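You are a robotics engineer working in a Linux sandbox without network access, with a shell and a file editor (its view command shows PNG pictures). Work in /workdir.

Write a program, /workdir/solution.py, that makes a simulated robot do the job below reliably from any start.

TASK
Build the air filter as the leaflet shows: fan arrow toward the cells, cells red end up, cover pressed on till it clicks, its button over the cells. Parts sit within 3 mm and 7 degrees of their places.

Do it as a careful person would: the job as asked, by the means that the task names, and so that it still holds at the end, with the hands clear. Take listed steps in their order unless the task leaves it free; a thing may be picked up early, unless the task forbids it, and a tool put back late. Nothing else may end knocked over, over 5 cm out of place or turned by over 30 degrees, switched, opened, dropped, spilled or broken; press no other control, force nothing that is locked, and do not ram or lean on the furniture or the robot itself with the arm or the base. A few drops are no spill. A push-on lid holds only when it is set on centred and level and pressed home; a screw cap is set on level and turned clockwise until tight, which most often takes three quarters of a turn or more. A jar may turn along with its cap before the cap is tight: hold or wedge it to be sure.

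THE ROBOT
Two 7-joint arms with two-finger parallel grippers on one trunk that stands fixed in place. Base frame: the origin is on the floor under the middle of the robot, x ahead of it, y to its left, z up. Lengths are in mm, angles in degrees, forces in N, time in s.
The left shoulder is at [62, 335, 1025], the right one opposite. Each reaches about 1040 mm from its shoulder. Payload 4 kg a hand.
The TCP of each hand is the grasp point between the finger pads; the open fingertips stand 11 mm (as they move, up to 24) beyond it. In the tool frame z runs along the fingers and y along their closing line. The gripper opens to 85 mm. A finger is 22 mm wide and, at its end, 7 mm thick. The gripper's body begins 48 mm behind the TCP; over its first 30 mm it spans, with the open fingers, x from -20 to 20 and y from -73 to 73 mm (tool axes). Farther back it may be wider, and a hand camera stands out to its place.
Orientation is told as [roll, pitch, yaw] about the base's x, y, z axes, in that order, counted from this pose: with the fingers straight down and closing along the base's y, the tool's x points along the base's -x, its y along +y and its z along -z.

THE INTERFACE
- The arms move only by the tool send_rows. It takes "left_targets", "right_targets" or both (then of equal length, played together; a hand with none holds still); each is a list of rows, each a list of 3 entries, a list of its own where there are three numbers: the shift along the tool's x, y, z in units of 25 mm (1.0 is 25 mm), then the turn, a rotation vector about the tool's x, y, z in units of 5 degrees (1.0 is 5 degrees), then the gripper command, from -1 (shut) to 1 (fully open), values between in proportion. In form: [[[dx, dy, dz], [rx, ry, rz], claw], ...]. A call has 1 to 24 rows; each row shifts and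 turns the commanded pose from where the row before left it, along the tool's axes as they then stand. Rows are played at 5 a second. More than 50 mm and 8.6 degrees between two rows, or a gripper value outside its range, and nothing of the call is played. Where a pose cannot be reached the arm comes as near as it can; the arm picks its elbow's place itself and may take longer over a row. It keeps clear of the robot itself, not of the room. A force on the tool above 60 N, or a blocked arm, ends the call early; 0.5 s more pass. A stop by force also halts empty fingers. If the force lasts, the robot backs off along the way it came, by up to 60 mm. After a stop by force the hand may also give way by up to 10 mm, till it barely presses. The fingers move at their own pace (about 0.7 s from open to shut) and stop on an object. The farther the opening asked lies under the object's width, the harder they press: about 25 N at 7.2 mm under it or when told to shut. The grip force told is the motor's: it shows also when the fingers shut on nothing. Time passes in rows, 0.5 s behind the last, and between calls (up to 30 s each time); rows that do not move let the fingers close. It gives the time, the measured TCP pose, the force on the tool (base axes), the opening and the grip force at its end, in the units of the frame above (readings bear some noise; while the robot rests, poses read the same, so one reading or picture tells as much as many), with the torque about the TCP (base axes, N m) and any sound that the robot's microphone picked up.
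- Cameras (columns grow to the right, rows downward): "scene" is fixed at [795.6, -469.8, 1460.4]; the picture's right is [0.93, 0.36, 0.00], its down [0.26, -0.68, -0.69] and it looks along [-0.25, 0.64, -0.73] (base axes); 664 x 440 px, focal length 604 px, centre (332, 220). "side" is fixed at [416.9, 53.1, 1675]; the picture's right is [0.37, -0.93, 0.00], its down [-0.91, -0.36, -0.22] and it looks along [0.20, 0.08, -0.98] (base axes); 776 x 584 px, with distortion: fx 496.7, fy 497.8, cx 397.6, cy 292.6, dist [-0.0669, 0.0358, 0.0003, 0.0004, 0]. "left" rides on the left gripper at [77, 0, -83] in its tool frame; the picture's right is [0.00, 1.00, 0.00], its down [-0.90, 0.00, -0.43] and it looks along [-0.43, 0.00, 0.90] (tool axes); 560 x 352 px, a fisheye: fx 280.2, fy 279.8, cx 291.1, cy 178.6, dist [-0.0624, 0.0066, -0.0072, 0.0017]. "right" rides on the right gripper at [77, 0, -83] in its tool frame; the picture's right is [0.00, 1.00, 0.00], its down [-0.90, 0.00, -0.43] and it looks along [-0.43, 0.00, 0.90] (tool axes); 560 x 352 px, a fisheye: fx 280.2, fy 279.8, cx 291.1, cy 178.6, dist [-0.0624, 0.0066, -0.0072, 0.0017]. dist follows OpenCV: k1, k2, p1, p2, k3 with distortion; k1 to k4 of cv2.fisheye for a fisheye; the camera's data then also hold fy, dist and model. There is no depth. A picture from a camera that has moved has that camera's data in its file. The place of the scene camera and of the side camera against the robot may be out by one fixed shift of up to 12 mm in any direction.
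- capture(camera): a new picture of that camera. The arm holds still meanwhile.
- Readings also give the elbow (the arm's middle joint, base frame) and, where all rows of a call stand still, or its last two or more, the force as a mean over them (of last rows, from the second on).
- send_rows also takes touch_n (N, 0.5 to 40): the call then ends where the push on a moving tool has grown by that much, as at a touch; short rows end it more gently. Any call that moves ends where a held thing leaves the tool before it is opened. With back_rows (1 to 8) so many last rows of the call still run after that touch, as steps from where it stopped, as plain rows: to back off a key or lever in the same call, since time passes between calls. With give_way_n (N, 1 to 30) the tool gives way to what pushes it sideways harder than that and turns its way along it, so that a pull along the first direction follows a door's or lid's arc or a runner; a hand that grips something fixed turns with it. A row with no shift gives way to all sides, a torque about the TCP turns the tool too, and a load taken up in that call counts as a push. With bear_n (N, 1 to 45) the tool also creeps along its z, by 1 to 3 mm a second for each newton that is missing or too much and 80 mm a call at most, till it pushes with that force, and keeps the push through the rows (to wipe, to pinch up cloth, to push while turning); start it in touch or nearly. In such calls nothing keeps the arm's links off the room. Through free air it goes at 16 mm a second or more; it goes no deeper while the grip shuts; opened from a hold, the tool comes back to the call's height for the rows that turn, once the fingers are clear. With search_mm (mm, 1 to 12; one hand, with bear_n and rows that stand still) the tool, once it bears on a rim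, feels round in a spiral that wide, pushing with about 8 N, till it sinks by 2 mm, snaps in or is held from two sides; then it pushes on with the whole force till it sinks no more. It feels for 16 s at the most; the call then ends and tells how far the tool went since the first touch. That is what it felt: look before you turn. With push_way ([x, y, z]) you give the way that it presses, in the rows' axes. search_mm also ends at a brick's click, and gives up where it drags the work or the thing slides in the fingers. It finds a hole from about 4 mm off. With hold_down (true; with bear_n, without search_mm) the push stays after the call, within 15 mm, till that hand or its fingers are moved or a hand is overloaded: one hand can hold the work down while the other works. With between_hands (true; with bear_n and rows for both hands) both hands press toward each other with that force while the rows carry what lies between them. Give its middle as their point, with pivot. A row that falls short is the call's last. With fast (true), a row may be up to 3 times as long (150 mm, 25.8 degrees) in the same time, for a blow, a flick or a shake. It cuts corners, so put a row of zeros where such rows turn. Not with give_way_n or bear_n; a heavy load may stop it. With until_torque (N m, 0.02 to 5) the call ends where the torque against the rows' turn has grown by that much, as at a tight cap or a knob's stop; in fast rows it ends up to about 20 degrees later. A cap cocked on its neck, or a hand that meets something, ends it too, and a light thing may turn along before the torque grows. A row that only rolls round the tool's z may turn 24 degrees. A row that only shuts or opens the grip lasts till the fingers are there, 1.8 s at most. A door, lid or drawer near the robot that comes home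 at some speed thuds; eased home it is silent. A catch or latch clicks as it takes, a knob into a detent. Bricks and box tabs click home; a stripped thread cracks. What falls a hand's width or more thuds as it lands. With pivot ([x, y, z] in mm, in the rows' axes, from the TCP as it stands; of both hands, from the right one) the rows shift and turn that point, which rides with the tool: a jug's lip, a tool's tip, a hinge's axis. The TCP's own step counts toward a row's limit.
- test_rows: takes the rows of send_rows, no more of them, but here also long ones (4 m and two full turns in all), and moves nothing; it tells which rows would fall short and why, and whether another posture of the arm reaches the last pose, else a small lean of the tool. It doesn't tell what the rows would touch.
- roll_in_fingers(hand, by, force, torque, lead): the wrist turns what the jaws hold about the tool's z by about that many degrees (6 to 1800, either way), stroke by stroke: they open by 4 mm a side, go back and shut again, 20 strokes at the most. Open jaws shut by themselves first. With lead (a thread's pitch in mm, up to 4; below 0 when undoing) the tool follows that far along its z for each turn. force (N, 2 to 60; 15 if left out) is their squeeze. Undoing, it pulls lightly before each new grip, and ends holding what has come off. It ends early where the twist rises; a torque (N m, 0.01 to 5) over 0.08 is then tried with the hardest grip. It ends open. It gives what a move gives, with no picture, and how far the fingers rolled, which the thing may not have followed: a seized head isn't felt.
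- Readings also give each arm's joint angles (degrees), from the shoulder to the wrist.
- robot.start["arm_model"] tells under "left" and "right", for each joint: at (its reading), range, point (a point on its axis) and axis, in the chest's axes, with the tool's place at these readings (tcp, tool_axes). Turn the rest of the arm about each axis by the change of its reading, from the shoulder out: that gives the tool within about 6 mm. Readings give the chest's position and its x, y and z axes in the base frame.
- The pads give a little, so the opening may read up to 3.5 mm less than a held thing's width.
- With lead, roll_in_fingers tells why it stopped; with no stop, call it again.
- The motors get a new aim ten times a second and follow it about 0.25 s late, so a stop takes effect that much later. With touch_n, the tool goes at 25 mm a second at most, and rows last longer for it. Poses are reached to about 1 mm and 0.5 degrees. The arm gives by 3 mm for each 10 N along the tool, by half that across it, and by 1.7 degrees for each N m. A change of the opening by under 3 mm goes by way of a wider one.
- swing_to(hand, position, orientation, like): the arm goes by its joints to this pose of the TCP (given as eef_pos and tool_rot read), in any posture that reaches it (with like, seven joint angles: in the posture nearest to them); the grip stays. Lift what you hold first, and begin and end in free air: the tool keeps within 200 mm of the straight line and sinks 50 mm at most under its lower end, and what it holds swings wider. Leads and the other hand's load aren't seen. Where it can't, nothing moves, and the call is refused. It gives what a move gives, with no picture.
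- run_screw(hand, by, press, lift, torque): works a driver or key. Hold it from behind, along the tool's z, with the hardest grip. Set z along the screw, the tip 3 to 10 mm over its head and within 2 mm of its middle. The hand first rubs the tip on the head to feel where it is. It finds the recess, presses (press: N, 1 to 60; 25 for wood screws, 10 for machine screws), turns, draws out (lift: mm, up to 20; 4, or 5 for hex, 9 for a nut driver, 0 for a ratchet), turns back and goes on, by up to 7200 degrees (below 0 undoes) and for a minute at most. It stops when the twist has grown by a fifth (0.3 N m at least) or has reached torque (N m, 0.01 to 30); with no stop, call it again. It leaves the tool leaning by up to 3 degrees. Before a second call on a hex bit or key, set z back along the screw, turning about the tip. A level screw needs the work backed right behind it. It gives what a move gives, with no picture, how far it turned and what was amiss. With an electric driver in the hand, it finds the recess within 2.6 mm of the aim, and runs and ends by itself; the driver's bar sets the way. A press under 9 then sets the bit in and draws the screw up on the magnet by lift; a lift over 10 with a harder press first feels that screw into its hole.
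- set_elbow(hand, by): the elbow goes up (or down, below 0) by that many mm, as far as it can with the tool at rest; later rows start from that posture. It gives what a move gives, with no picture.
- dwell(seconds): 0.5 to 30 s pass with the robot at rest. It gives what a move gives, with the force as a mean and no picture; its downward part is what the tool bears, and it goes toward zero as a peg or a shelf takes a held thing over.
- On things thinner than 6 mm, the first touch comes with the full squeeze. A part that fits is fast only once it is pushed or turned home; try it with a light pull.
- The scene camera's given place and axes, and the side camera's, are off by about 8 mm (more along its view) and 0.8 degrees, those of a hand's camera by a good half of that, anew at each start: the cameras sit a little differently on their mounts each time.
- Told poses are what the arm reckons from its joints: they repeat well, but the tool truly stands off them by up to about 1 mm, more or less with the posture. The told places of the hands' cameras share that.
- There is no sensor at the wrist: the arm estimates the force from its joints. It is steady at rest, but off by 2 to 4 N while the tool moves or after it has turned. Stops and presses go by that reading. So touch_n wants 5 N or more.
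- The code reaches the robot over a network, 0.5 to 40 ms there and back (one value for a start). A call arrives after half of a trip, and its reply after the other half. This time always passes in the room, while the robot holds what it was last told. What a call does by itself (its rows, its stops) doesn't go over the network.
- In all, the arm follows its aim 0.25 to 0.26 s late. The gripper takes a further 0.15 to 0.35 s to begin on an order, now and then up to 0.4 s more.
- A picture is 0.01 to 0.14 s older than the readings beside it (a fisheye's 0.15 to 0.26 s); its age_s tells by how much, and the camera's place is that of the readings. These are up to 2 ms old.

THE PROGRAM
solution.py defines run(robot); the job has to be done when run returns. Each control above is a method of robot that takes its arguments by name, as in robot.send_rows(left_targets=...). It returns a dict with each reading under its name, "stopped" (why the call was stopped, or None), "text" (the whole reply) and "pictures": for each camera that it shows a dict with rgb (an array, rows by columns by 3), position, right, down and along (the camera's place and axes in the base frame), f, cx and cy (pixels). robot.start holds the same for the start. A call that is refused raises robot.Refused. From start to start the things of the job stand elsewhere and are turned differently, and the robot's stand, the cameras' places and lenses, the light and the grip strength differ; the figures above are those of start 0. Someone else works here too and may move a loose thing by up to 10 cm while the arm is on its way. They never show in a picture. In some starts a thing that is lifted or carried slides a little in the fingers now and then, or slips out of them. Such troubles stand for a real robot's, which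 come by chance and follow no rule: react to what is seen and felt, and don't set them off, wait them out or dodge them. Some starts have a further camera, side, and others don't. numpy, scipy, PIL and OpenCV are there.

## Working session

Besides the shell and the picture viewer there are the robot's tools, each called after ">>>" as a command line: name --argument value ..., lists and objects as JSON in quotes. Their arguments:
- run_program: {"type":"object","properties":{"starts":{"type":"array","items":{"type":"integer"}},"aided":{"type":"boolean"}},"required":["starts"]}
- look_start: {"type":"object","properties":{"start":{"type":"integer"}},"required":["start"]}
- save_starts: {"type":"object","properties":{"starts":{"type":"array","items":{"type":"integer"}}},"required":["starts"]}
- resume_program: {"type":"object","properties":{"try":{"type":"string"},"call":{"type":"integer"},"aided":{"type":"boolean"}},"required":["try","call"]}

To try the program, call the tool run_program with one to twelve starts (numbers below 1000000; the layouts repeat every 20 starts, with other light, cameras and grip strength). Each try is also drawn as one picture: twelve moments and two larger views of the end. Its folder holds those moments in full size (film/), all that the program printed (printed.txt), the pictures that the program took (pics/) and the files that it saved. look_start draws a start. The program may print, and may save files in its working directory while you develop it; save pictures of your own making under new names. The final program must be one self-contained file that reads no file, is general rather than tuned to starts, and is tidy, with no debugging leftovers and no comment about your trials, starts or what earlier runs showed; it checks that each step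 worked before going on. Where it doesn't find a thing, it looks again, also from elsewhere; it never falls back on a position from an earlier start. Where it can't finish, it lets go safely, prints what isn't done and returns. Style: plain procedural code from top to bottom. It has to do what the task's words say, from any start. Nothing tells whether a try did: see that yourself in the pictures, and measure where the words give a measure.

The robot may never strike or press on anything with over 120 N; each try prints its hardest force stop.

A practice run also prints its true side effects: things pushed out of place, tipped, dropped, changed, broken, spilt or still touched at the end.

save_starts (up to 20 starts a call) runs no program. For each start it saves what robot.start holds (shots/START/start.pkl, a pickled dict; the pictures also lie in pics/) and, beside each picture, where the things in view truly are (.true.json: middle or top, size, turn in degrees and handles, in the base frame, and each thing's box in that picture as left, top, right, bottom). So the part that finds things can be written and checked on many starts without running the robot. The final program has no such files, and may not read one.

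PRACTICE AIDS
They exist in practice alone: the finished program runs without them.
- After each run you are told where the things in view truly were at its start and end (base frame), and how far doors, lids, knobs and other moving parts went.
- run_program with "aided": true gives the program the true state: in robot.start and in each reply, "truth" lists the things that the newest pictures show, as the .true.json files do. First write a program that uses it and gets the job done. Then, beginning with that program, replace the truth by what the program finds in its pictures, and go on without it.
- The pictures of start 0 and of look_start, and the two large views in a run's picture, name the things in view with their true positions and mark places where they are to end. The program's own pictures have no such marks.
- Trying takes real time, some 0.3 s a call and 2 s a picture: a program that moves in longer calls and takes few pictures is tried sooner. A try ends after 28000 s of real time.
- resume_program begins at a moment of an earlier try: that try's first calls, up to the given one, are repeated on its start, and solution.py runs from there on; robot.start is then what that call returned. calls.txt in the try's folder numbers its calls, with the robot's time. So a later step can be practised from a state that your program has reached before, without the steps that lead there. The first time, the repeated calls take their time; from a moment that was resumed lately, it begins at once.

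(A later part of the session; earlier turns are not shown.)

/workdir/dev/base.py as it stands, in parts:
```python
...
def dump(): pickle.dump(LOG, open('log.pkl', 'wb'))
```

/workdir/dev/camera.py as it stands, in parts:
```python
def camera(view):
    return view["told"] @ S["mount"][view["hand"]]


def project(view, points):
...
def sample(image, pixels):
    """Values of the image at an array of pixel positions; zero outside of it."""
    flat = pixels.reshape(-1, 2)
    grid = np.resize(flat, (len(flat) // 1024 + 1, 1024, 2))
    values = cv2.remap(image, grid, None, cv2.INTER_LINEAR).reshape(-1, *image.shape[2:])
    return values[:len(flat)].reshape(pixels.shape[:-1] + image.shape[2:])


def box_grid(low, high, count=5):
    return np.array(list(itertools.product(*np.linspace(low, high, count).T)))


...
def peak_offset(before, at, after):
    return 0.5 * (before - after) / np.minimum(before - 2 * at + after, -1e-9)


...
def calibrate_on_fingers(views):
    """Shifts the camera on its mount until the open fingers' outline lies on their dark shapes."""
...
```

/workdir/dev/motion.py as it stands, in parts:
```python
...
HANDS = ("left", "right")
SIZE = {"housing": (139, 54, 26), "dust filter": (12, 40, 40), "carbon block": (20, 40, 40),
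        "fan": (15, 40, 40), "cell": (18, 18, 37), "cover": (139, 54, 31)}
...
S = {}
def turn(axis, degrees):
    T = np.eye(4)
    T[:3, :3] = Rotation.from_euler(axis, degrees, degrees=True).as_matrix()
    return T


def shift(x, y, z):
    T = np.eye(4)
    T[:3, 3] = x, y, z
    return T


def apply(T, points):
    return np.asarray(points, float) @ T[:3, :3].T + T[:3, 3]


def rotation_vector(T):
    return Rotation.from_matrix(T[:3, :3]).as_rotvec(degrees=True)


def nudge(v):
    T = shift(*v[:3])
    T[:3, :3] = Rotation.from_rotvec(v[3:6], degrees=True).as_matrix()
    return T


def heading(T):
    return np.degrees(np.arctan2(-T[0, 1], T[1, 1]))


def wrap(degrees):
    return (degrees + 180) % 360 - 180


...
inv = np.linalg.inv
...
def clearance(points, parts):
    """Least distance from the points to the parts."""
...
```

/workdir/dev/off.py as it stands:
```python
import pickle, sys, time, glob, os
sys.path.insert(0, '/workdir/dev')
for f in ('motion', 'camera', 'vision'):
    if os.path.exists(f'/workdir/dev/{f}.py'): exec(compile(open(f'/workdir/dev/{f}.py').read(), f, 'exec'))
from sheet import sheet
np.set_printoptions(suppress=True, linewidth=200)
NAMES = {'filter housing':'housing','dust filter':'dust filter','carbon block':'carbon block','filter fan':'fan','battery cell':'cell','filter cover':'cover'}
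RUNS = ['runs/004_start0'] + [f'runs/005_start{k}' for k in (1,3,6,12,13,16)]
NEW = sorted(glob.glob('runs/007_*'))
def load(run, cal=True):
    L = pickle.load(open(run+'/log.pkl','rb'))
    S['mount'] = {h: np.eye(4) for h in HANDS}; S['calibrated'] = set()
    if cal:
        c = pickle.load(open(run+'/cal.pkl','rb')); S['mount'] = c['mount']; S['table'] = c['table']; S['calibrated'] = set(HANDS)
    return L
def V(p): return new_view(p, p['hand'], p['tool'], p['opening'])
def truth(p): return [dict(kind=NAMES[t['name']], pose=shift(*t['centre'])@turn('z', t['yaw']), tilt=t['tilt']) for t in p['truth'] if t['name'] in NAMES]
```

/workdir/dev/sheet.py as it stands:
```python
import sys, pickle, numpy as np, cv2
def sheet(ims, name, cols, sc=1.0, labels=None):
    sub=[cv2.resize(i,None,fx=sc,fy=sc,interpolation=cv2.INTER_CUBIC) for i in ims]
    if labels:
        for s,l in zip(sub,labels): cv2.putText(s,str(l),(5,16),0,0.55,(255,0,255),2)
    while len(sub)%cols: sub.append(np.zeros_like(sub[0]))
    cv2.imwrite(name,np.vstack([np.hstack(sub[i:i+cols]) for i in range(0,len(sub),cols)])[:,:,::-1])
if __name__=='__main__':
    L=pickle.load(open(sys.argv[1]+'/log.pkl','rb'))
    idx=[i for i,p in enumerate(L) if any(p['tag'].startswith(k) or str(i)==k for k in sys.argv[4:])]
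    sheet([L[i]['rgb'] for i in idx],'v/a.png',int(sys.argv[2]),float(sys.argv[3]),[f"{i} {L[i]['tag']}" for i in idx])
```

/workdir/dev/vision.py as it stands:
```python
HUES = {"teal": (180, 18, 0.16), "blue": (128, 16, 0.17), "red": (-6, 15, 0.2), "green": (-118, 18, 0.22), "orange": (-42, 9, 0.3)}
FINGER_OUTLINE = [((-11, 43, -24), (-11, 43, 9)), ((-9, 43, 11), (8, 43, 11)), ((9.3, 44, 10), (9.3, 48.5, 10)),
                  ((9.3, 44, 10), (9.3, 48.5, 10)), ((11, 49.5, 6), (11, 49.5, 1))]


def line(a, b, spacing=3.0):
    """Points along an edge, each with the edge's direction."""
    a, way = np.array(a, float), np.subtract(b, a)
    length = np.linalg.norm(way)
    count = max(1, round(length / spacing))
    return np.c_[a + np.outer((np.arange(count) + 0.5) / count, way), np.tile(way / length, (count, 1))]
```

```bash
cd /workdir && cat >> dev/vision.py <<'EOF'


def loop(corners, z, spacing=3.0):
    corners = [(x, y, z) for x, y in corners]
    return np.vstack([line(a, b, spacing) for a, b in zip(corners, corners[1:] + corners[:1])])


def rectangle(x0, x1, half, z, spacing=3.0):
    return loop([(x0, -half), (x1, -half), (x1, half), (x0, half)], z, spacing)


def ring(x, radius, z, count=16):
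    a = np.arange(count) * 2 * np.pi / count
    return np.c_[x + radius * np.cos(a), radius * np.sin(a), z + 0 * a, -np.sin(a), np.cos(a), 0 * a]


def box_edges(x, y, z0, z1, spacing=3.0):
    posts = [line((i * x, j * y, z0), (i * x, j * y, z1), spacing) for i in (-1, 1) for j in (-1, 1)]
    return np.vstack([rectangle(-x, x, y, z0, spacing), rectangle(-x, x, y, z1, spacing)] + posts)


def solid_box(low, high):
    """A convex solid, as rows of outward normal and distance."""
    return np.c_[np.vstack([np.eye(3), -np.eye(3)]), np.r_[high, -np.array(low)]]


def box_skin(half, inset=3):
    points = box_grid(inset - half, half - inset, 4)
    return np.unique([np.where(np.arange(3) == k, side * half, points) for k in range(3) for side in (-1, 1)], axis=0).reshape(-1, 3)[::3]


def build_models():
    """For each kind of part: its edges, its solids and points of known colour, in its own frame."""
    models = {}
    for kind, colour in (("dust filter", "white"), ("carbon block", "black"), ("fan", "blue"), ("cover", "white")):
        half = np.array(SIZE[kind]) / 2
        top = half[2] - (kind == "cover")
        models[kind] = dict(edges=box_edges(*half[:2], -half[2], top, 5 if kind == "cover" else 3), skin={colour: box_skin(half)},
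                            solids=[solid_box(-half, (*half[:2], top))])
    fan, cover = models["fan"], models["cover"]
    arrow = loop([(-5, -3.2), (-0.4, -3.2), (-0.4, -11), (7, 0), (-0.4, 11), (-0.4, 3.2), (-5, 3.2)], 20, 2)
    fan["edges"] = np.vstack([fan["edges"], arrow] + [ring(0, 17.7, x)[:, [2, 1, 0, 5, 4, 3]] for x in (-7.5, 7.5)])
    points = fan["skin"]["blue"]
    fan["skin"] = {"blue": points[(np.hypot(*points[:, 1:].T) > 20) & ((points[:, 2] < 20) | (np.abs(points[:, 1]) > 12))],
                   "white": np.array([(1.5, y, 20) for y in (-5, -3, 0, 3, 5)])}
    cover["edges"] = np.vstack([cover["edges"], ring(BUTTON, 7, 15.3, 24)])
    cover["skin"] = {"white": cover["skin"]["white"], "orange": ring(BUTTON, 3, 15.5, 6)[:, :3]}
    sides = np.c_[ring(0, 1, 0, 24)[:, :3], np.full(24, 9.0)]
    models["cell"] = dict(edges=np.vstack([ring(0, 8.6, -18.5), ring(0, 9, 11.5), ring(0, 8.6, 17.5), ring(0, 3.7, 18.5, 12)]),
                          solids=[np.vstack([sides, (0, 0, 1, 17.5), (0, 0, -1, 18.5)])],
                          skin={"green": np.vstack([ring(0, 9.1, z, 12)[:, :3] for z in (-12, -4, 4)]),
                                "red": np.vstack([ring(0, 6.3, 17.6, 8)[:, :3], ring(0, 9.1, 14.7, 12)[:, :3]])})
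    walls = [((-65.5, 20.6, 0), (65.5, 23.5, 12)), ((-69.5, 20.6, -13), (69.5, 27, LEDGE)), ((20, 9.5, -13), (63, 21, 7))]
    walls += [((x0, -y1, z0), (x1, -y0, z1)) for (x0, y0, z0), (x1, y1, z1) in walls]
    ends = [((62.8, -23.5, 0), (65.5, 23.5, 12)), ((62.8, -27, -13), (69.5, 27, LEDGE))]
    ends += [((-x1, y0, z0), (-x0, y1, z1)) for (x0, y0, z0), (x1, y1, z1) in ends]
    inner = [((-69.5, -27, -13), (69.5, 27, -9)), ((16.8, -21, -13), (20.4, 21, 7)), ((39.8, -21, -13), (43.2, 21, 7))]
    sockets = [rectangle(x - 9.6, x + 9.6, 9.6, 7.5) for x in SOCKETS] + [ring(x, 5.2, -8.8, 12) for x in SOCKETS]
    models["housing"] = dict(edges=np.vstack([box_edges(69.5, 27, -13, LEDGE, 4), rectangle(-65.5, 65.5, 23.5, 12, 4),
                                              line((16.8, -20, 7.5), (16.8, 20, 7.5))] + sockets),
                             solids=[solid_box(*box) for box in walls + ends + inner],
                             skin={"teal": np.vstack([rectangle(-69.6, 69.6, 27.1, -5, 12), rectangle(-55, 8, 10, -8.9, 12),
                                                      rectangle(-64, 64, 22, 12.5, 12)])[:, :3]})
    return models


LEDGE, BUTTON, SOCKETS = 4.0, 44.4, (30.2, 53.1)
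MODELS = build_models()


def in_sight(view, points, parts):
    """Which of the points the camera sees past the gripper and the parts."""
    eye = camera(view)[:3, 3]
    seen = sample(view["clear"], project(view, points)) > 0.99
    for part in parts:
        starts, end = apply(inv(part["pose"]), points), apply(inv(part["pose"]), eye)
        for solid in MODELS[part["kind"]]["solids"]:
            near, far = starts @ solid[:, :3].T - solid[:, 3] + 0.2, solid[:, :3] @ end - solid[:, 3] + 0.2
            crossing = near / (near - far + 1e-9)
            enter = np.where(near > 0, np.where(far > 0, 2, crossing), 0).max(1)
            seen &= enter > np.where((near <= 0) & (far > 0), crossing, 1).min(1)
    return seen


def edge_profiles(view, part, others, motions, reach):
    """The picture's gradient across each visible edge point, and how many pixels each motion shifts that point."""
    edges = MODELS[part["kind"]]["edges"]
    if part["kind"] == "cell":
        x, y, _ = apply(inv(part["pose"]), camera(view)[:3, 3])
        if np.hypot(x, y) > 12:
            flanks = np.arctan2(y, x) + np.array([-1, 1]) * np.arccos(9 / np.hypot(x, y))
            edges = np.vstack([edges] + [line((u, v, -17), (u, v, 16)) for u, v in zip(9 * np.cos(flanks), 9 * np.sin(flanks))])
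    edges = edges[in_sight(view, apply(part["pose"], edges[:, :3]), [part] + others)]
    points = apply(part["pose"], edges[:, :3])
    pixels = project(view, points)
    along = project(view, apply(part["pose"], edges[:, :3] + edges[:, 3:])) - pixels
    along /= np.linalg.norm(along, axis=1)[:, None] + 1e-6
    across = along[:, ::-1] * np.float32([1, -1])
    slopes = np.array([((project(view, apply(T, points)) - pixels) * across).sum(1) for T in motions]).T
    steps = np.arange(-reach - 0.5, reach + 0.75, 0.5, dtype=np.float32)[:, None]
    strip = sum(sample(view["image"], (pixels + k * along)[:, None] + steps * across[:, None]) for k in (-1, 0, 1)) / 3
    gradient = np.linalg.norm(strip[:, 2:] - strip[:, :-2], axis=2) / (strip[:, 1:-1].mean(2) + 150) * 250
    return gradient, slopes


def strength(gradient):
    return gradient ** 2 / (gradient ** 2 + 36)


def nearest_edges(gradient, tolerance):
    """For each profile, the offset of the edge that best fits its middle, and that edge's weight."""
    offsets = (np.arange(1, gradient.shape[1] - 1) - (gradient.shape[1] - 1) / 2) / 2
    before, at, after = gradient[:, :-2], gradient[:, 1:-1], gradient[:, 2:]
    offsets = offsets + np.clip(peak_offset(before, at, after), -1, 1) / 2
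    weights = (at >= before) * (at > after) * strength(at) * np.exp(-(offsets / tolerance) ** 2 / 2)
    rows, best = np.arange(len(at)), weights.argmax(1)
    return offsets[rows, best], weights[rows, best]


def solve(slopes, offsets, weights, pull, spread):
    """Robust least squares step; pull is the way back to the prior, whose width is spread."""
    step = np.zeros(slopes.shape[1])
    for scale in (2.0, 1.0, 0.6, 0.6):
        w = weights / (1 + ((offsets - slopes @ step) / scale) ** 2)
        step = np.linalg.solve(slopes.T @ (slopes * w[:, None]) + np.diag(spread ** -2.0), slopes.T @ (w * offsets) + pull / spread ** 2)
    return step


def match_quality(part, views, others):
    """From 0 to 1: how well the part's edges and colours show in the views; and how many edge points were in sight."""
    gradient = np.vstack([edge_profiles(view, part, others, [np.eye(4)], 2)[0] for view in views])
    if len(gradient) < 12:
        return 0.0, 0
    shares = []
    for colour, skin in MODELS[part["kind"]]["skin"].items():
        points = apply(part["pose"], skin)
        values = np.hstack([sample(view["colours"][colour], project(view, points))[in_sight(view, points, [part] + others)] for view in views])
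        shares.append((values.sum() + 0.7) / (len(values) + 1))
    if S.get("verbose"): S["detail"] = (nearest_edges(gradient, 1.0)[1].mean().round(2), np.round(shares, 2), len(gradient))
    return nearest_edges(gradient, 1.0)[1].mean() * np.prod(shares) ** (0.75 / len(shares)), len(gradient)


def fit(part, views, others, spread, axes=np.eye(3)):
    """The part moved onto its edges in the views, within about spread (mm and degrees) along and about the axes."""
    spread = np.array(spread, float)
    free, frame = np.eye(6)[spread > 0], shift(*part["pose"][:3, 3])
    frame[:3, :3], spread = axes, spread[spread > 0]
    part, total, random = dict(part), np.zeros(len(spread)), np.random.default_rng(0)
    for searching, reach in ((spread.max() > 1.5, 24 if spread.max() > 1.5 else 4), (False, 3), (False, 2)):
        frame[:3, 3] = part["pose"][:3, 3]
        motions = [frame @ nudge(v) @ inv(frame) for v in free]
        gradient, slopes = map(np.vstack, zip(*(edge_profiles(view, part, others, motions, reach) for view in views)))
        if len(gradient) < 12:
            return dict(part, quality=0.0, seen=0)
        if searching:
            step, profile = np.zeros(len(spread)), np.float32(strength(gradient / 1.5))
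            keep = random.permutation(len(profile))[:400]
            for width in (1.2, 0.5, 0.2):
                tries = np.vstack([step, step + width * spread * random.uniform(-1, 1, (300 * len(spread), len(spread)))])
                columns = np.clip(np.int32(2 * (tries @ slopes[keep].T + reach) + 0.5), 0, 4 * reach)
                step = tries[np.argmax(profile[keep, columns].mean(1) - 0.01 * ((tries / spread) ** 2).sum(1))]
        else:
            step = solve(slopes, *nearest_edges(gradient, reach / 2), -total, spread)
        total += step
        part["pose"] = frame @ nudge(step @ free) @ inv(frame) @ part["pose"]
    part["quality"], part["seen"] = match_quality(part, views, others)
    return part


def level_grid(centre, half, step, height):
    x, y = np.meshgrid(*(centre[k] + np.arange(-half, half + step / 2, step) for k in (0, 1)))
    return np.dstack([x, y, np.full_like(x, height)])


def plan_maps(views, grid, colours):
    """On a level grid, averaged over the views: the match to the colours, and edges as numbers of doubled direction."""
    paint, edges, total = 0, 0, 0.15
    for view in views:
        pixels, way = project(view, grid), camera(view)[:3, 3] - grid
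        weight = sample(view["clear"], pixels) * (way[..., 2] / np.linalg.norm(way, axis=2)) ** 2
        image = sample(view["image"], pixels)
        slope = cv2.Sobel(image, -1, 1, 0) + 1j * cv2.Sobel(image, -1, 0, 1)
        edges = edges + weight * (slope ** 2).sum(2) / ((np.abs(slope) ** 2).sum(2) + 80 ** 2)
        paint = paint + weight * sample(sum(view["colours"][name] for name in colours), pixels)
        total = total + weight
    return np.float32(paint / total), edges / total


def candidates(kind, rest, views, centre, half, count):
    """The likeliest poses of a part that rests on the table in that attitude, found by its top face."""
    length, width, height = np.abs(rest[:3, :3]) @ SIZE[kind]
    round_top = kind == "cell" and height > 30
    top = {"housing": 20, "cover": height - 1, "cell": height - 1 if round_top else 10}.get(kind, height)
    grid = level_grid(centre, half, 2, S["table"] + top)
    paint, edges = plan_maps(views, grid, TOP_COLOURS[kind])
    size = int(np.hypot(length, width) / 4) + 3
    offsets = np.add.outer(1j * np.arange(-size, size + 1), np.arange(-size, size + 1)) * 2
    yaws, scores = [0] if round_top else np.arange(0, 180, 4 if length > 100 else 10), []
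    for yaw in yaws:
        spin = np.exp(1j * np.radians(yaw))
        x, y = (offsets / spin).real, (offsets / spin).imag
        inside = np.float32((np.abs(x) < length / 2 - 1) & (np.abs(y) < width / 2 - 1))
        score = cv2.filter2D(paint, -1, inside / inside.sum()).clip(0, 1)
        if round_top:
            scores.append(score)
            continue
        aligned = np.float32((edges / spin ** 2).real)
        for u, v, a, b, sign in ((x, y, length, width, 1), (y, x, width, length, -1)):
            for side in (-1, 1):
                kernel = np.float32(np.exp(-((u - side * a / 2) / 2) ** 2) * (np.abs(v) < b / 2))
                score = score * (cv2.filter2D(sign * aligned, -1, kernel / kernel.sum()).clip(0, 1) + 0.1) ** 0.35
        scores.append(score)
    best, yaw, found = np.max(scores, 0), np.argmax(scores, 0), []
    for _ in range(count):
        at = np.unravel_index(best.argmax(), best.shape)
        if best[at] > 0.03:
            found.append(dict(kind=kind, vote=best[at], pose=shift(*grid[at][:2], S["table"] + height / 2) @ turn("z", yaws[yaw[at]]) @ rest))
        cv2.circle(best, (int(at[1]), int(at[0])), 8, 0, -1)
    return found


TOP_COLOURS = {"housing": ["teal"], "dust filter": ["white"], "carbon block": ["black"], "fan": ["blue"], "cell": ["red", "green"], "cover": ["white"]}
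ON_TABLE = (4, 4, 0, 0, 0, 6)
EOF
cat > dev/t5.py <<'EOF'
exec(open('dev/off.py').read())
S['verbose']=1
COUNT={'housing':1,'dust filter':1,'carbon block':2,'fan':1,'cell':2,'cover':1}
for run in (RUNS+NEW)[int(sys.argv[1])::int(sys.argv[2])]:
    L=load(run,False); vs=[]; t=time.time()
    for hand in HANDS:
        v=[V(p) for p in L if p['hand']==hand and p['tag']=='survey']; calibrate_on_fingers(v); vs+=v
    S['table']=730.
    T={}
    for p in L[:18]:
        for q in truth(p): T[(q['kind'],tuple(q['pose'][:2,3].round(-0)))]=q
    out=[]
    for kind,n in COUNT.items():
        res=[]
        for c in candidates(kind,np.eye(4),vs,(600,20),400,n+2):
            vars=[fit(dict(c,pose=c['pose']@turn('z',f)),vs,[],ON_TABLE if kind!='cell' else (4,4,0,0,0,0)) for f in ((0,180) if kind in('housing','fan','cover') else (0,))]
            vars.sort(key=lambda f:-f['quality']); f=vars[0]
            q=min((q for q in T.values() if q['kind']==kind),key=lambda q:np.linalg.norm(q['pose'][:3,3]-f['pose'][:3,3]))
            d=np.linalg.norm(q['pose'][:2,3]-f['pose'][:2,3]); dy=wrap(heading(q['pose'])-heading(f['pose']))
            if kind in('dust filter','carbon block'): dy=wrap(2*dy)/2
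            if kind=='cell': dy=0
            res.append((f['quality'],c['vote'],d,dy,vars[-1]['quality']))
        good=[r for r in res if r[2]<4]; bad=[r for r in res if r[2]>=4]
        out.append(f"{kind[:4]} "+' '.join(f"{r[0]:.2f}"+(f"/{r[4]:.2f}" if kind in('housing','fan','cover') else '')+f"(v{r[1]:.2f},{r[2]:.1f},{r[3]:.0f})" for r in good)+('MISSING' if len(good)<n else '')+(f" x{max(bad)[0]:.2f}(v{max(r[1] for r in bad):.2f})" if bad else ''))
    print(run[9:],' | '.join(out),'%.0fs'%(time.time()-t))
EOF
export OMP_NUM_THREADS=1 OPENBLAS_NUM_THREADS=1; (python3 dev/t5.py 0 2 > /tmp/a.txt 2>&1 & python3 dev/t5.py 1 2 > /tmp/b.txt 2>&1; wait); cat /tmp/a.txt /tmp/b.txt
```

```text
start0 hous 0.53/0.41(v0.43,1.3,-1) x0.33(v0.17) | dust 0.43(v0.51,1.3,0) x0.29(v0.21) | carb 0.61(v0.41,1.3,-0) 0.54(v0.33,1.2,-1) x0.32(v0.13) | fan 0.49/0.47(v0.17,1.6,-1) x0.13(v0.07) | cell MISSING x0.04(v0.91) | cove 0.59/0.15(v0.70,1.8,-0) x0.10(v0.26) 9s
start3 hous 0.51/0.41(v0.33,1.8,1) x0.35(v0.14) | dust 0.48(v0.41,1.5,-1) x0.39(v0.29) | carb 0.50(v0.36,2.6,1) 0.44(v0.29,1.8,-1) x0.24(v0.11) | fan 0.42/0.41(v0.27,1.3,4) x0.07(v0.07) | cell 0.40(v0.74,2.2,0) 0.33(v0.69,2.3,0) x0.03(v0.68) | cove 0.52/0.10(v0.63,1.9,0) x0.08(v0.25) 9s
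start12 hous 0.52/0.27(v0.33,1.1,0) 0.44/0.30(v0.21,2.0,-2) x0.28(v0.13) | dust 0.63(v0.39,1.9,-0) x0.27(v0.20) | carb 0.62(v0.38,0.3,-1) 0.55(v0.30,0.7,1) x0.15(v0.09) | fan 0.56/0.56(v0.29,2.3,-3) x0.07(v0.08) | cell 0.50(v0.72,1.6,0) 0.48(v0.67,0.8,0) x0.03(v0.65) | cove 0.74/0.13(v0.63,2.9,-1) x0.10(v0.19) 9s
start16 hous 0.47/0.37(v0.39,1.8,-0) x0.28(v0.15) | dust 0.42(v0.38,0.9,-2) x0.20(v0.27) | carb 0.57(v0.46,1.5,0) 0.54(v0.40,1.5,-0) x0.28(v0.12) | fan 0.44/0.43(v0.31,1.6,0) x0.11(v0.07) | cell 0.47(v0.84,1.2,0)MISSING x0.02(v0.86) | cove 0.56/0.11(v0.85,1.7,0) x0.08(v0.23) 8s
start24 hous 0.47/0.40(v0.35,2.1,-0) x0.41(v0.20) | dust 0.43(v0.27,2.2,2) x0.40(v0.22) | carb 0.57(v0.44,0.6,0) 0.49(v0.38,0.6,-1) x0.15(v0.09) | fan 0.47/0.47(v0.24,0.5,-0) x0.22(v0.06) | cell 0.46(v0.81,0.5,0) 0.51(v0.76,0.7,0) x0.04(v0.76) | cove 0.53/0.10(v0.71,1.0,-0) x0.07(v0.20) 9s
start27 hous 0.49/0.38(v0.32,0.9,0) x0.34(v0.17) | dust 0.46(v0.48,1.2,0) x0.32(v0.19) | carb 0.68(v0.42,0.7,-1) 0.58(v0.27,0.8,-0) x0.24(v0.12) | fan 0.51/0.50(v0.21,0.3,1) x0.14(v0.05) | cell 0.68(v0.86,2.1,0) 0.47(v0.79,0.7,0) x0.06(v0.70) | cove 0.58/0.10(v0.71,0.3,-1) x0.09(v0.20) 10s
start29 hous 0.41/0.34(v0.36,0.7,1) x0.28(v0.19) | dust 0.32(v0.45,1.9,-2) x0.33(v0.21) | carb 0.51(v0.35,0.8,0) 0.48(v0.34,1.1,-0) x0.24(v0.09) | fan 0.45/0.45(v0.18,1.9,-0) x0.13(v0.06) | cell 0.49(v0.76,2.8,0) 0.36(v0.71,0.6,0) x0.03(v0.35) | cove 0.45/0.08(v0.77,0.1,1) x0.06(v0.20) 9s
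start31 hous 0.49/0.37(v0.34,1.2,0) x0.30(v0.19) | dust 0.36(v0.32,2.7,-0) x0.24(v0.16) | carb 0.43(v0.25,1.6,0) 0.33(v0.23,2.3,-3) x0.18(v0.09) | fan 0.42/0.42(v0.15,1.0,1) x0.10(v0.05) | cell 0.33(v0.61,2.9,0) 0.31(v0.56,2.7,0) x0.03(v0.31) | cove 0.39/0.07(v0.71,0.6,-0) x0.06(v0.19) 8s
start35 hous 0.55/0.45(v0.40,0.7,-0) x0.39(v0.18) | dust 0.54(v0.40,0.4,-0) x0.35(v0.21) | carb 0.52(v0.35,0.6,-1) 0.57(v0.33,0.3,-0) x0.08(v0.10) | fan 0.51/0.50(v0.23,1.4,-1) x0.12(v0.07) | cell 0.48(v0.82,1.3,0) 0.49(v0.80,0.6,0) x0.04(v0.78) | cove 0.56/0.14(v0.56,1.7,-1) x0.12(v0.23) 9s
start39 hous 0.54/0.45(v0.42,1.2,0) x0.40(v0.17) | dust 0.45(v0.57,1.3,1) x0.31(v0.17) | carb 0.60(v0.39,2.0,2) 0.44(v0.36,1.5,-1) x0.30(v0.10) | fan 0.53/0.53(v0.30,2.6,-2) x0.16(v0.06) | cell 0.44(v0.81,1.1,0) 0.41(v0.77,2.3,0) x0.02(v0.39) | cove 0.50/0.08(v0.74,1.6,1) x0.07(v0.21) 9s
start1 hous 0.48/0.40(v0.41,2.9,-0) x0.29(v0.20) | dust 0.54(v0.54,0.8,1) x0.25(v0.17) | carb 0.46(v0.33,1.4,0) 0.51(v0.25,3.3,2) x0.24(v0.11) | fan 0.52/0.52(v0.26,3.0,1) x0.15(v0.09) | cell 0.45(v0.75,2.7,0) 0.36(v0.69,1.3,0) x0.05(v0.65) | cove 0.45/0.08(v0.72,1.4,1) x0.07(v0.20) 9s
start6 hous 0.51/0.40(v0.43,0.8,0) x0.24(v0.18) | dust 0.48(v0.26,1.4,1) x0.22(v0.27) | carb 0.61(v0.53,0.6,1) 0.65(v0.44,1.4,-1) x0.25(v0.10) | fan 0.53/0.51(v0.38,0.9,-0) x0.13(v0.07) | cell 0.44(v0.84,3.7,0) 0.47(v0.74,1.5,0) x0.02(v0.80) | cove 0.63/0.10(v0.73,1.4,-0) x0.13(v0.22) 9s
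start13 hous 0.60/0.44(v0.34,0.4,-1) x0.37(v0.16) | dust 0.60(v0.65,0.7,0) x0.43(v0.19) | carb 0.77(v0.47,1.0,-0) 0.63(v0.26,0.9,-0) x0.26(v0.10) | fan 0.61/0.60(v0.23,0.6,0) x0.11(v0.07) | cell 0.61(v0.87,1.0,0) 0.60(v0.83,1.1,0) x0.03(v0.84) | cove 0.78/0.15(v0.79,0.6,-0) x0.11(v0.22) 8s
start22 hous 0.43/0.35(v0.35,0.2,-1) x0.25(v0.15) | dust 0.39(v0.41,2.2,2) x0.34(v0.20) | carb 0.53(v0.41,2.1,-0) 0.50(v0.39,1.5,0) x0.19(v0.09) | fan 0.44/0.43(v0.26,1.0,180) x0.13(v0.05) | cell 0.35(v0.80,2.5,0) 0.36(v0.79,1.3,0) x0.02(v0.51) | cove 0.40/0.07(v0.73,1.3,0) x0.06(v0.21) 9s
start25 hous 0.53/0.41(v0.39,0.5,-1) x0.33(v0.15) | dust 0.46(v0.61,1.5,0) x0.37(v0.26) | carb 0.62(v0.52,0.1,-1) 0.61(v0.46,0.6,-1) x0.28(v0.10) | fan 0.47/0.47(v0.29,0.5,-179) x0.14(v0.06) | cell 0.43(v0.81,1.4,0) 0.47(v0.81,0.9,0) x0.04(v0.45) | cove 0.65/0.11(v0.78,0.6,0) x0.08(v0.25) 9s
start28 hous 0.43/0.36(v0.35,1.0,-1) x0.36(v0.20) | dust 0.35(v0.34,0.4,2) x0.34(v0.25) | carb 0.45(v0.39,1.6,-0) 0.41(v0.34,1.4,1) x0.22(v0.10) | fan 0.39/0.38(v0.25,1.6,1) x0.12(v0.06) | cell 0.38(v0.76,1.6,0) 0.37(v0.76,1.0,0) x0.03(v0.63) | cove 0.39/0.08(v0.79,1.0,-1) x0.06(v0.21) 10s
start30 hous 0.45/0.38(v0.33,2.8,-2) x0.31(v0.18) | dust 0.42(v0.44,0.8,-5) x0.35(v0.19) | carb 0.48(v0.34,1.1,0) 0.45(v0.30,0.2,-3) x0.22(v0.10) | fan 0.49/0.49(v0.18,2.0,-1) x0.11(v0.06) | cell 0.45(v0.75,1.8,0)MISSING x0.04(v0.75) | cove 0.39/0.07(v0.63,3.0,0) x0.07(v0.19) 9s
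start34 hous 0.55/0.44(v0.31,2.2,-0) 0.43/0.34(v0.16,2.4,3) x0.36(v0.13) | dust 0.53(v0.61,0.8,1) x0.28(v0.18) | carb 0.60(v0.37,1.3,0) 0.55(v0.33,0.5,2) x0.30(v0.09) | fan 0.51/0.51(v0.20,1.0,1) x0.12(v0.06) | cell 0.39(v0.79,0.4,0) 0.55(v0.76,0.6,0) x0.03(v0.52) | cove 0.66/0.14(v0.65,1.6,-0) x0.11(v0.24) 8s
start37 hous 0.31/0.26(v0.30,0.7,-3) x0.24(v0.15) | dust 0.41(v0.36,2.8,-2) x0.30(v0.17) | carb 0.39(v0.29,1.0,1) 0.39(v0.21,3.5,-0) x0.16(v0.08) | fan 0.36/0.35(v0.13,2.6,-0) x0.17(v0.04) | cell MISSING x0.03(v0.87) | cove 0.37/0.07(v0.55,2.2,-0) x0.06(v0.18) 9s
```

```bash
cd /workdir && python3 - <<'EOF'
s=open('dev/vision.py').read()
s=s.replace('''    fan["skin"] = {"blue": points[(np.hypot(*points[:, 1:].T) > 20) & ((points[:, 2] < 20) | (np.abs(points[:, 1]) > 12))],
                   "white": np.array([(1.5, y, 20) for y in (-5, -3, 0, 3, 5)])}''',
'''    fan["skin"] = [("blue", points[(np.hypot(*points[:, 1:].T) > 20) & ((points[:, 2] < 20) | (np.abs(points[:, 1]) > 12))]),
                   ("white", np.array([(1.5, y, 20) for y in (-5.5, -4.5, 4.5, 5.5)])),
                   ("blue", np.array([(-2.2, y, 20) for y in (-6.5, -5.5, 5.5, 6.5)]))]''')
s=s.replace('points = fan["skin"]["blue"]','points = fan["skin"][0][1]').replace("skin={colour: box_skin(half)}","skin=[(colour, box_skin(half))]")
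s=s.replace('''cover["skin"] = {"white": cover["skin"]["white"], "orange": ring(BUTTON, 3, 15.5, 6)[:, :3]}''','''cover["skin"].append(("orange", ring(BUTTON, 3, 15.5, 6)[:, :3]))''')
s=s.replace('''skin={"green": np.vstack([ring(0, 9.1, z, 12)[:, :3] for z in (-12, -4, 4)]),
                                "red": np.vstack([ring(0, 6.3, 17.6, 8)[:, :3], ring(0, 9.1, 14.7, 12)[:, :3]])})''','''skin=[("green", np.vstack([ring(0, 9.1, z, 12) for z in (-12, -4, 4)])[:, :3]),
                                ("red", np.vstack([ring(0, 6.3, 17.6, 8), ring(0, 9.1, 14.7, 12)])[:, :3])])''')
s=s.replace('''skin={"teal": np.vstack([rectangle(-69.6, 69.6, 27.1, -5, 12), rectangle(-55, 8, 10, -8.9, 12),
                                                      rectangle(-64, 64, 22, 12.5, 12)])[:, :3]})''','''skin=[("teal", np.vstack([rectangle(-69.6, 69.6, 27.1, -5, 12), rectangle(-55, 8, 10, -8.9, 12),
                                                       rectangle(-64, 64, 22, 12.5, 12)])[:, :3])])''')
s=s.replace('MODELS[part["kind"]]["skin"].items()','MODELS[part["kind"]]["skin"]')
s=s.replace('''    paint, edges = plan_maps(views, grid, TOP_COLOURS[kind])''','''    paint, edges = plan_maps(views, grid, ["red"] if round_top else TOP_COLOURS[kind])''')
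s=s.replace('''            scores.append(score)
            continue''','''            scores.append(score - cv2.blur(paint, (25, 25)))
            continue''')
s+='''

def find_table(views):
    """Sets the table's height from the housing, whose colour the views share at one height only."""
    centre = np.mean([view["tool"][:3, 3] for view in views], 0)
    heights = centre[2] - np.arange(120, 400, 10)
    votes = [cv2.GaussianBlur(plan_maps(views, level_grid(centre, 402, 6, z), ["teal"])[0] ** 2, (0, 0), 4).max() for z in heights]
    fits = []
    for S["table"] in heights[np.argmax(votes)] - (20, 10, 0):
        fits += [fit(part, views, [], (4, 4, 7, 0, 0, 6)) for part in candidates("housing", np.eye(4), views, centre, 400, 1)]
    if fits:
        S["table"] = max(fits, key=lambda part: part["quality"])["pose"][2, 3] - SIZE["housing"][2] / 2
    return bool(fits)


def adjust(views, parts):
    """Fits the cameras' mounts, the table's height and the standing parts' places together."""
    spread = np.r_[[2, 2, 2, 0.5, 0.5, 0.5] * 2, 3, [3, 3, 4] * len(parts)]
    for reach in (5, 4, 3, 2):
        rows = []
        for view, (k, part) in itertools.product(views, enumerate(parts)):
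            eye, middle, first = camera(view), shift(*part["pose"][:3, 3]), 6 * HANDS.index(view["hand"])
            motions = [eye @ nudge(-v) @ inv(eye) for v in np.eye(6)] + [middle @ nudge(v) @ inv(middle) for v in np.eye(6)[[2, 0, 1, 5]]]
            gradient, slopes = edge_profiles(view, part, [other for other in parts if other is not part], motions, reach)
            row = np.zeros((len(slopes), len(spread)))
            row[:, np.r_[first:first + 6, 12, 13 + 3 * k:16 + 3 * k]] = slopes
            rows.append((row, *nearest_edges(gradient, reach / 2)))
        step = solve(*map(np.concatenate, zip(*rows)), 0 * spread, spread / 3)
        for hand, v in zip(HANDS, step[:12].reshape(2, 6)):
            S["mount"][hand] = S["mount"][hand] @ nudge(v)
        S["table"] += step[12]
        for part, (x, y, yaw) in zip(parts, step[13:].reshape(-1, 3)):
            part["pose"] = shift(*part["pose"][:3, 3] + (x, y, step[12])) @ turn("z", yaw) @ shift(*-part["pose"][:3, 3]) @ part["pose"]
'''
open('dev/vision.py','w').write(s)
s=open('dev/camera.py').read()
s=s.replace('''    flat = pixels.reshape(-1, 2)
    grid = np.resize(flat, (len(flat) // 1024 + 1, 1024, 2))
''','''    flat = pixels.reshape(-1, 2)
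    grid = np.resize(flat, (len(flat) // 256 + 1, 256, 2))
''')
open('dev/camera.py','w').write(s)
EOF
cat > dev/t6.py <<'EOF'
exec(open('dev/off.py').read())
S['verbose']=1
COUNT={'housing':1,'cover':1,'carbon block':2,'fan':1,'cell':2,'dust filter':1}
def err(f,T):
    kind=f['kind']
    q=min((q for q in T.values() if q['kind']==kind),key=lambda q:np.linalg.norm(q['pose'][:3,3]-f['pose'][:3,3]))
    d=np.linalg.norm(q['pose'][:2,3]-f['pose'][:2,3]); dy=wrap(heading(q['pose'])-heading(f['pose']))
    if kind in('dust filter','carbon block'): dy=wrap(2*dy)/2
    if kind=='cell': dy=0
    return d,dy
for run in (RUNS+NEW)[int(sys.argv[1])::int(sys.argv[2])]:
    L=load(run); ref=dict(S['mount']); S['mount']={h:np.eye(4) for h in HANDS}; vs=[]; t=time.time()
    for hand in HANDS:
        v=[V(p) for p in L if p['hand']==hand and p['tag']=='survey']; calibrate_on_fingers(v); vs+=v
    find_table(vs); t0=S['table']
    T={}
    for p in L[:18]:
        for q in truth(p): T[(q['kind'],tuple(q['pose'][:2,3].round(-0)))]=q
    out=[]; parts=[]
    for kind,n in COUNT.items():
        res=[]
        for c in candidates(kind,np.eye(4),vs,(600,20),400,n+(5 if kind=='dust filter' else 2)):
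            if parts and clearance(c['pose'][None,:3,3],parts)<4: continue
            vars=[fit(dict(c,pose=c['pose']@turn('z',f)),vs,parts,ON_TABLE if kind!='cell' else (4,4,0,0,0,0)) for f in ((0,180) if kind in('housing','fan','cover') else (0,))]
            vars.sort(key=lambda f:-f['quality']); f=vars[0]
            res.append((f['quality'],c['vote'],*err(f,T),vars[-1]['quality'],f))
        res.sort(key=lambda r:-r[0]); parts+=[r[5] for r in res[:n]]
        good=[r for r in res if r[2]<4]; bad=[r for r in res if r[2]>=4]
        out.append(f"{kind[:4]} "+' '.join(f"{r[0]:.2f}"+(f"/{r[4]:.2f}" if kind in('housing','fan') else '') for r in good)+('MISSING' if len(good)<n else '')+(f" x{bad[0][0]:.2f}" if bad else ''))
        if kind in('cover','cell'): adjust(vs,parts)
    t1=S['table']
    vs+=[V(p) for p in L if p['tag']=='calib']; adjust(vs,parts)
    E=np.array([err(f,T) for f in parts])
    print(run[9:],' | '.join(out),'tab %.1f %.1f %.1f'%(t0,t1,S['table']),'err %.1f %.1f'%tuple(abs(E).max(0)),[np.r_[(inv(ref[h])@S['mount'][h])[:3,3],rotation_vector(inv(ref[h])@S['mount'][h])].round(1).tolist() for h in HANDS],'%.0fs'%(time.time()-t))
    pickle.dump(dict(mount=S['mount'],table=S['table'],parts=parts),open(run+'/cal2.pkl','wb'))
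EOF
export OMP_NUM_THREADS=1 OPENBLAS_NUM_THREADS=1; (python3 dev/t6.py 0 2 > /tmp/a.txt 2>&1 & python3 dev/t6.py 1 2 > /tmp/b.txt 2>&1; wait); cat /tmp/a.txt /tmp/b.txt | sed 's/, /,/g'
```

```text
start0 hous 0.53/0.42 x0.33 | cove 0.50 x0.10 | carb 0.80 0.66 x0.32 | fan 0.35/0.25 x0.14 | cell 0.62 0.61 x0.08 | dust 0.59 x0.34 tab 728.3 727.3 728.8 err 2.0 0.5 [[0.1,-1.0,-0.1,-0.1,0.0,-0.2],[-0.2,-1.1,0.1,-0.1,0.0,0.1]] 19s
start3 hous 0.54/0.44 x0.33 | cove 0.57 x0.09 | carb 0.74 0.73 x0.33 | fan 0.53/0.41 x0.19 | cell 0.56 0.55 x0.07 | dust 0.71 x0.36 tab 727.9 730.4 730.9 err 1.9 1.1 [[-0.6,0.2,-0.9,-0.0,0.2,-0.4],[-0.2,0.6,-0.3,0.1,0.1,-0.3]] 18s
start12 hous 0.51/0.37 x0.34 | cove MISSING x0.46 | carb 0.78 0.74 x0.24 | fan 0.54/0.33 x0.11 | cell 0.61 0.56 x0.04 | dust 0.69 x0.32 tab 722.7 724.7 727.7 err 4.8 1.4 [[-0.2,-1.8,-0.4,-0.2,0.1,-0.2],[-0.1,-0.8,-0.5,-0.0,0.1,-0.3]] 18s
start16 hous 0.47/0.38 x0.28 | cove 0.55 x0.08 | carb 0.74 0.71 x0.33 | fan 0.41/0.31 x0.15 | cell 0.59 0.52 x0.09 | dust 0.58 x0.19 tab 730.5 730.6 732.4 err 1.1 0.6 [[-0.1,0.9,-1.0,0.1,-0.0,0.2],[1.2,1.7,-1.3,0.1,-0.2,0.2]] 17s
start24 hous 0.57/0.45 x0.41 | cove 0.51 x0.08 | carb 0.66 0.58 x0.23 | fan 0.50/0.36 x0.21 | cell 0.56 0.47 x0.08 | dust 0.58 x0.38 tab 727.7 729.2 727.9 err 2.0 1.1 [[-1.2,-0.6,1.8,0.0,0.2,-0.3],[-1.5,-1.1,-0.3,-0.0,0.2,-0.4]] 18s
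start27 hous MISSING x0.44 | cove 0.28 x0.06 | carb 0.58 0.46 x0.18 | fan 0.38/0.33 x0.20 | cell 0.39 0.33 x0.06 | dust 0.54 x0.35 tab 721.5 727.9 730.3 err 1.7 0.4 [[0.3,-0.1,-1.2,0.0,-0.1,0.0],[0.0,-0.1,-0.2,0.0,0.0,0.0]] 18s
start29 hous 0.52/0.42 x0.40 | cove 0.45 x0.06 | carb 0.72 0.68 x0.35 | fan 0.52/0.39 x0.18 | cell 0.58 0.55 x0.03 | dust 0.53 x0.41 tab 727.3 727.5 728.8 err 3.5 1.4 [[-0.7,-1.7,1.5,-0.1,0.0,-0.7],[-0.6,-0.1,-0.8,0.2,0.1,-0.8]] 20s
start31 hous 0.55/0.43 x0.33 | cove 0.45 x0.06 | carb 0.69 0.57 x0.23 | fan 0.54/0.48 x0.20 | cell 0.59 0.53 x0.06 | dust 0.59 x0.26 tab 726.9 730.5 730.8 err 0.9 0.6 [[-0.3,0.0,0.7,0.0,0.0,-0.0],[-0.1,0.4,-0.7,0.0,-0.0,-0.0]] 19s
start35 hous 0.52/0.45 x0.44 | cove 0.56 x0.11 | carb 0.59 0.55 x0.19 | fan 0.39/0.35 x0.18 | cell 0.55 0.52 x0.02 | dust 0.72 x0.32 tab 729.8 730.7 730.1 err 3.2 0.8 [[-0.1,0.6,0.9,0.0,0.0,-0.1],[0.3,0.5,1.0,0.1,-0.1,0.1]] 19s
start39 hous 0.53/0.45 x0.40 | cove 0.48 x0.07 | carb 0.76 0.72 x0.35 | fan 0.58/0.55 x0.18 | cell 0.64 0.62 x0.05 | dust 0.61 x0.31 tab 729.7 729.8 731.3 err 1.4 179.4 [[-0.3,-0.1,-0.6,-0.0,0.1,-0.0],[0.4,-0.7,0.3,-0.1,-0.1,0.1]] 20s
start1 hous 0.50/0.41 x0.32 | cove 0.37 x0.07 | carb 0.75 0.72 x0.37 | fan 0.68/0.59 x0.13 | cell 0.54 0.48 x0.08 | dust 0.62 x0.27 tab 725.7 728.7 730.2 err 1.3 0.7 [[0.2,-0.3,0.4,-0.0,-0.0,-0.0],[-0.6,-0.4,-1.3,-0.1,0.1,-0.3]] 19s
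start6 hous 0.52/0.43 x0.37 | cove 0.55 x0.10 | carb 0.68 0.59 x0.28 | fan 0.47/0.39 x0.18 | cell 0.46 0.38 x0.10 | dust 0.53 x0.20 tab 727.9 730.9 731.5 err 3.2 1.1 [[0.3,0.7,0.1,0.1,-0.1,0.2],[1.1,0.5,-2.2,-0.1,-0.3,0.3]] 18s
start13 hous 0.62/0.48 x0.38 | cove 0.66 x0.10 | carb 0.79 0.65 x0.26 | fan 0.47/0.41 x0.14 | cell 0.68 0.63 x0.06 | dust 0.64 x0.34 tab 725.4 727.6 729.0 err 1.7 179.8 [[0.5,-0.5,-0.5,-0.0,-0.1,0.1],[-0.2,-0.9,-0.5,-0.1,-0.0,0.1]] 17s
start22 hous 0.43/0.36 x0.25 | cove 0.40 x0.06 | carb 0.67 0.64 x0.20 | fan 0.44/0.35 x0.20 | cell 0.54 0.53 x0.02 | dust 0.55 x0.33 tab 730.0 730.2 731.1 err 1.9 0.8 [[-0.2,2.0,-0.8,0.2,0.0,-0.2],[-0.3,0.6,0.6,0.1,0.0,-0.2]] 18s
start25 hous 0.54/0.42 x0.29 | cove 0.65 x0.08 | carb 0.71 0.69 x0.21 | fan 0.46/0.38 x0.22 | cell 0.56 0.56 x0.04 | dust 0.57 x0.36 tab 730.5 730.8 730.4 err 1.6 0.7 [[-0.1,0.0,0.7,-0.0,0.0,-0.3],[0.4,0.5,0.1,0.0,-0.1,-0.0]] 19s
start28 hous 0.43/0.36 x0.32 | cove 0.30 x0.21 | carb 0.61 0.46 x0.27 | fan 0.41/0.33 x0.16 | cell 0.55 0.52 x0.09 | dust 0.51 x0.33 tab 728.4 727.6 729.3 err 0.8 0.5 [[-0.1,-0.8,0.5,-0.1,0.0,0.0],[-0.3,-0.7,-0.2,-0.0,0.1,0.0]] 18s
start30 hous 0.54/0.42 x0.39 | cove 0.39 x0.08 | carb 0.74 0.68 x0.28 | fan 0.47/0.44 x0.15 | cell 0.64 0.60 x0.03 | dust 0.62 x0.41 tab 726.3 730.3 731.2 err 1.3 1.0 [[-0.4,0.1,0.0,-0.0,0.1,-0.2],[-0.0,0.9,-0.2,0.1,0.0,-0.1]] 19s
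start34 hous 0.54/0.47 x0.42 | cove 0.45 x0.15 | carb 0.63 0.63 x0.26 | fan 0.49/0.47 x0.20 | cell 0.52 0.42 x0.10 | dust 0.61 x0.32 tab 724.5 726.5 728.9 err 2.6 179.0 [[0.5,-0.9,-1.1,-0.0,-0.1,0.1],[0.2,-0.4,-3.2,0.0,0.0,0.1]] 19s
start37 hous 0.33/0.28 x0.24 | cove 0.34 x0.06 | carb 0.48 0.48 x0.25 | fan 0.32/0.31 x0.17 | cell 0.39 0.35 x0.07 | dust 0.53 x0.31 tab 728.1 728.6 729.3 err 2.2 1.1 [[-0.9,-2.6,0.2,-0.3,0.1,0.5],[0.4,-1.0,-0.2,-0.1,-0.1,0.3]] 19s
```

```bash
cd /workdir && cat > dev/xsec.py <<'EOF'
exec(open('dev/off.py').read())
k=10
jobs=[('housing','y',(-35,35),(-18,18),np.linspace(-55,10,8)),('housing','y',(-35,35),(-18,18),np.linspace(24,36,4)),('housing','x',(10,80),(-18,18),np.linspace(-7,7,4)),('housing','x',(-80,-10),(-18,18),np.linspace(-10,10,4)),
('cover','y',(-35,35),(-18,18),np.linspace(-55,20,8)),('cover','x',(10,80),(-18,18),np.linspace(-2,2,3)),('cover','x',(-80,-10),(-18,18),np.array([-24,-22,22,24]))]
jobs2=[('cell','x',(-14,14),(-22,22),np.array([0.])),('fan','x',(-14,14),(-22,22),np.array([-17,-15,15,17])),('fan','x',(-14,14),(-22,22),np.array([-1,0,1])),('dust filter','x',(-14,14),(-22,22),np.linspace(-15,15,7)),('carbon block','x',(-14,14),(-22,22),np.linspace(-15,15,7))]
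J=jobs+jobs2
acc=[0]*len(J); cnt=[0]*len(J)
for run in RUNS+NEW:
    if run[-2:] in('29','39'): continue
    L=load(run)
    for p in L:
        if p['tag']!='calib' and not p['tag'].startswith(('hover','near')): continue
        v=V(p); o=camera(v)[:3,3]; T=truth(p)
        if any(q['pose'][2,3]>751 for q in T) : T=[q for q in T if q['kind']!='housing' and q['pose'][2,3]<751]
        for q in T:
            c=apply(inv(q['pose']),o)
            if np.linalg.norm(c)>240 or q['tilt']>1: continue
            for n,(kind,ax,ur,zr,ts) in enumerate(J):
                if kind!=q['kind']: continue
                u,z=np.meshgrid(np.arange(ur[0],ur[1],2/k),np.arange(zr[1],zr[0],-2/k))
                im=0;ok=1
                for t in ts:
                    X=np.dstack([u,t+0*u,z] if ax=='x' else [t+0*u,u,z]); uv=project(v,apply(q['pose'],X))
                    im=im+sample(v['image'],uv)/len(ts); ok=ok*(sample(v['clear'],uv)>0.99)
                g=np.linalg.norm(np.gradient(cv2.GaussianBlur(im,(0,0),1),axis=1),axis=2)
                pk=(g>=np.roll(g,1,1))&(g>=np.roll(g,-1,1))
                acc[n]=acc[n]+cv2.GaussianBlur(np.float32(pk*g*g/(g*g+1.5**2)),(0,0),1)*ok; cnt[n]=cnt[n]+ok
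def draw(n):
    kind,ax,ur,zr,ts=J[n]; a=acc[n]/(cnt[n]+5); o=cv2.applyColorMap(np.uint8(255*np.clip(a/a.max(),0,1)),cv2.COLORMAP_INFERNO)[:,:,::-1]
    o=cv2.resize(o,None,fx=2.4,fy=2.4); kk=12
    for x in range(ur[0],ur[1]):
        X=int((x-ur[0])*kk+1); cv2.line(o,(X,o.shape[0]),(X,o.shape[0]-4-6*(x%5==0)),(255,255,255))
        if x%5==0: cv2.putText(o,str(x),(X-9,o.shape[0]-14),0,0.4,(255,255,255)); cv2.line(o,(X,0),(X,o.shape[0]-25),(0,90,0))
    for z in range(zr[0],zr[1]):
        Y=int((zr[1]-z)*kk+1); cv2.line(o,(0,Y),(4+6*(z%5==0),Y),(255,255,255))
        if z%5==0: cv2.putText(o,str(z),(12,Y+4),0,0.4,(255,255,255)); cv2.line(o,(35,Y),(o.shape[1],Y),(0,90,0))
    return o
sheet([draw(n) for n in range(7)],'v/a.png',2,1,[j[0]+' '+j[1] for j in jobs])
sheet([draw(n) for n in range(7,12)],'v/b.png',5,1,[j[0]+' '+j[1] for j in jobs2])
EOF
python3 dev/xsec.py
```

```text
(no output)
```

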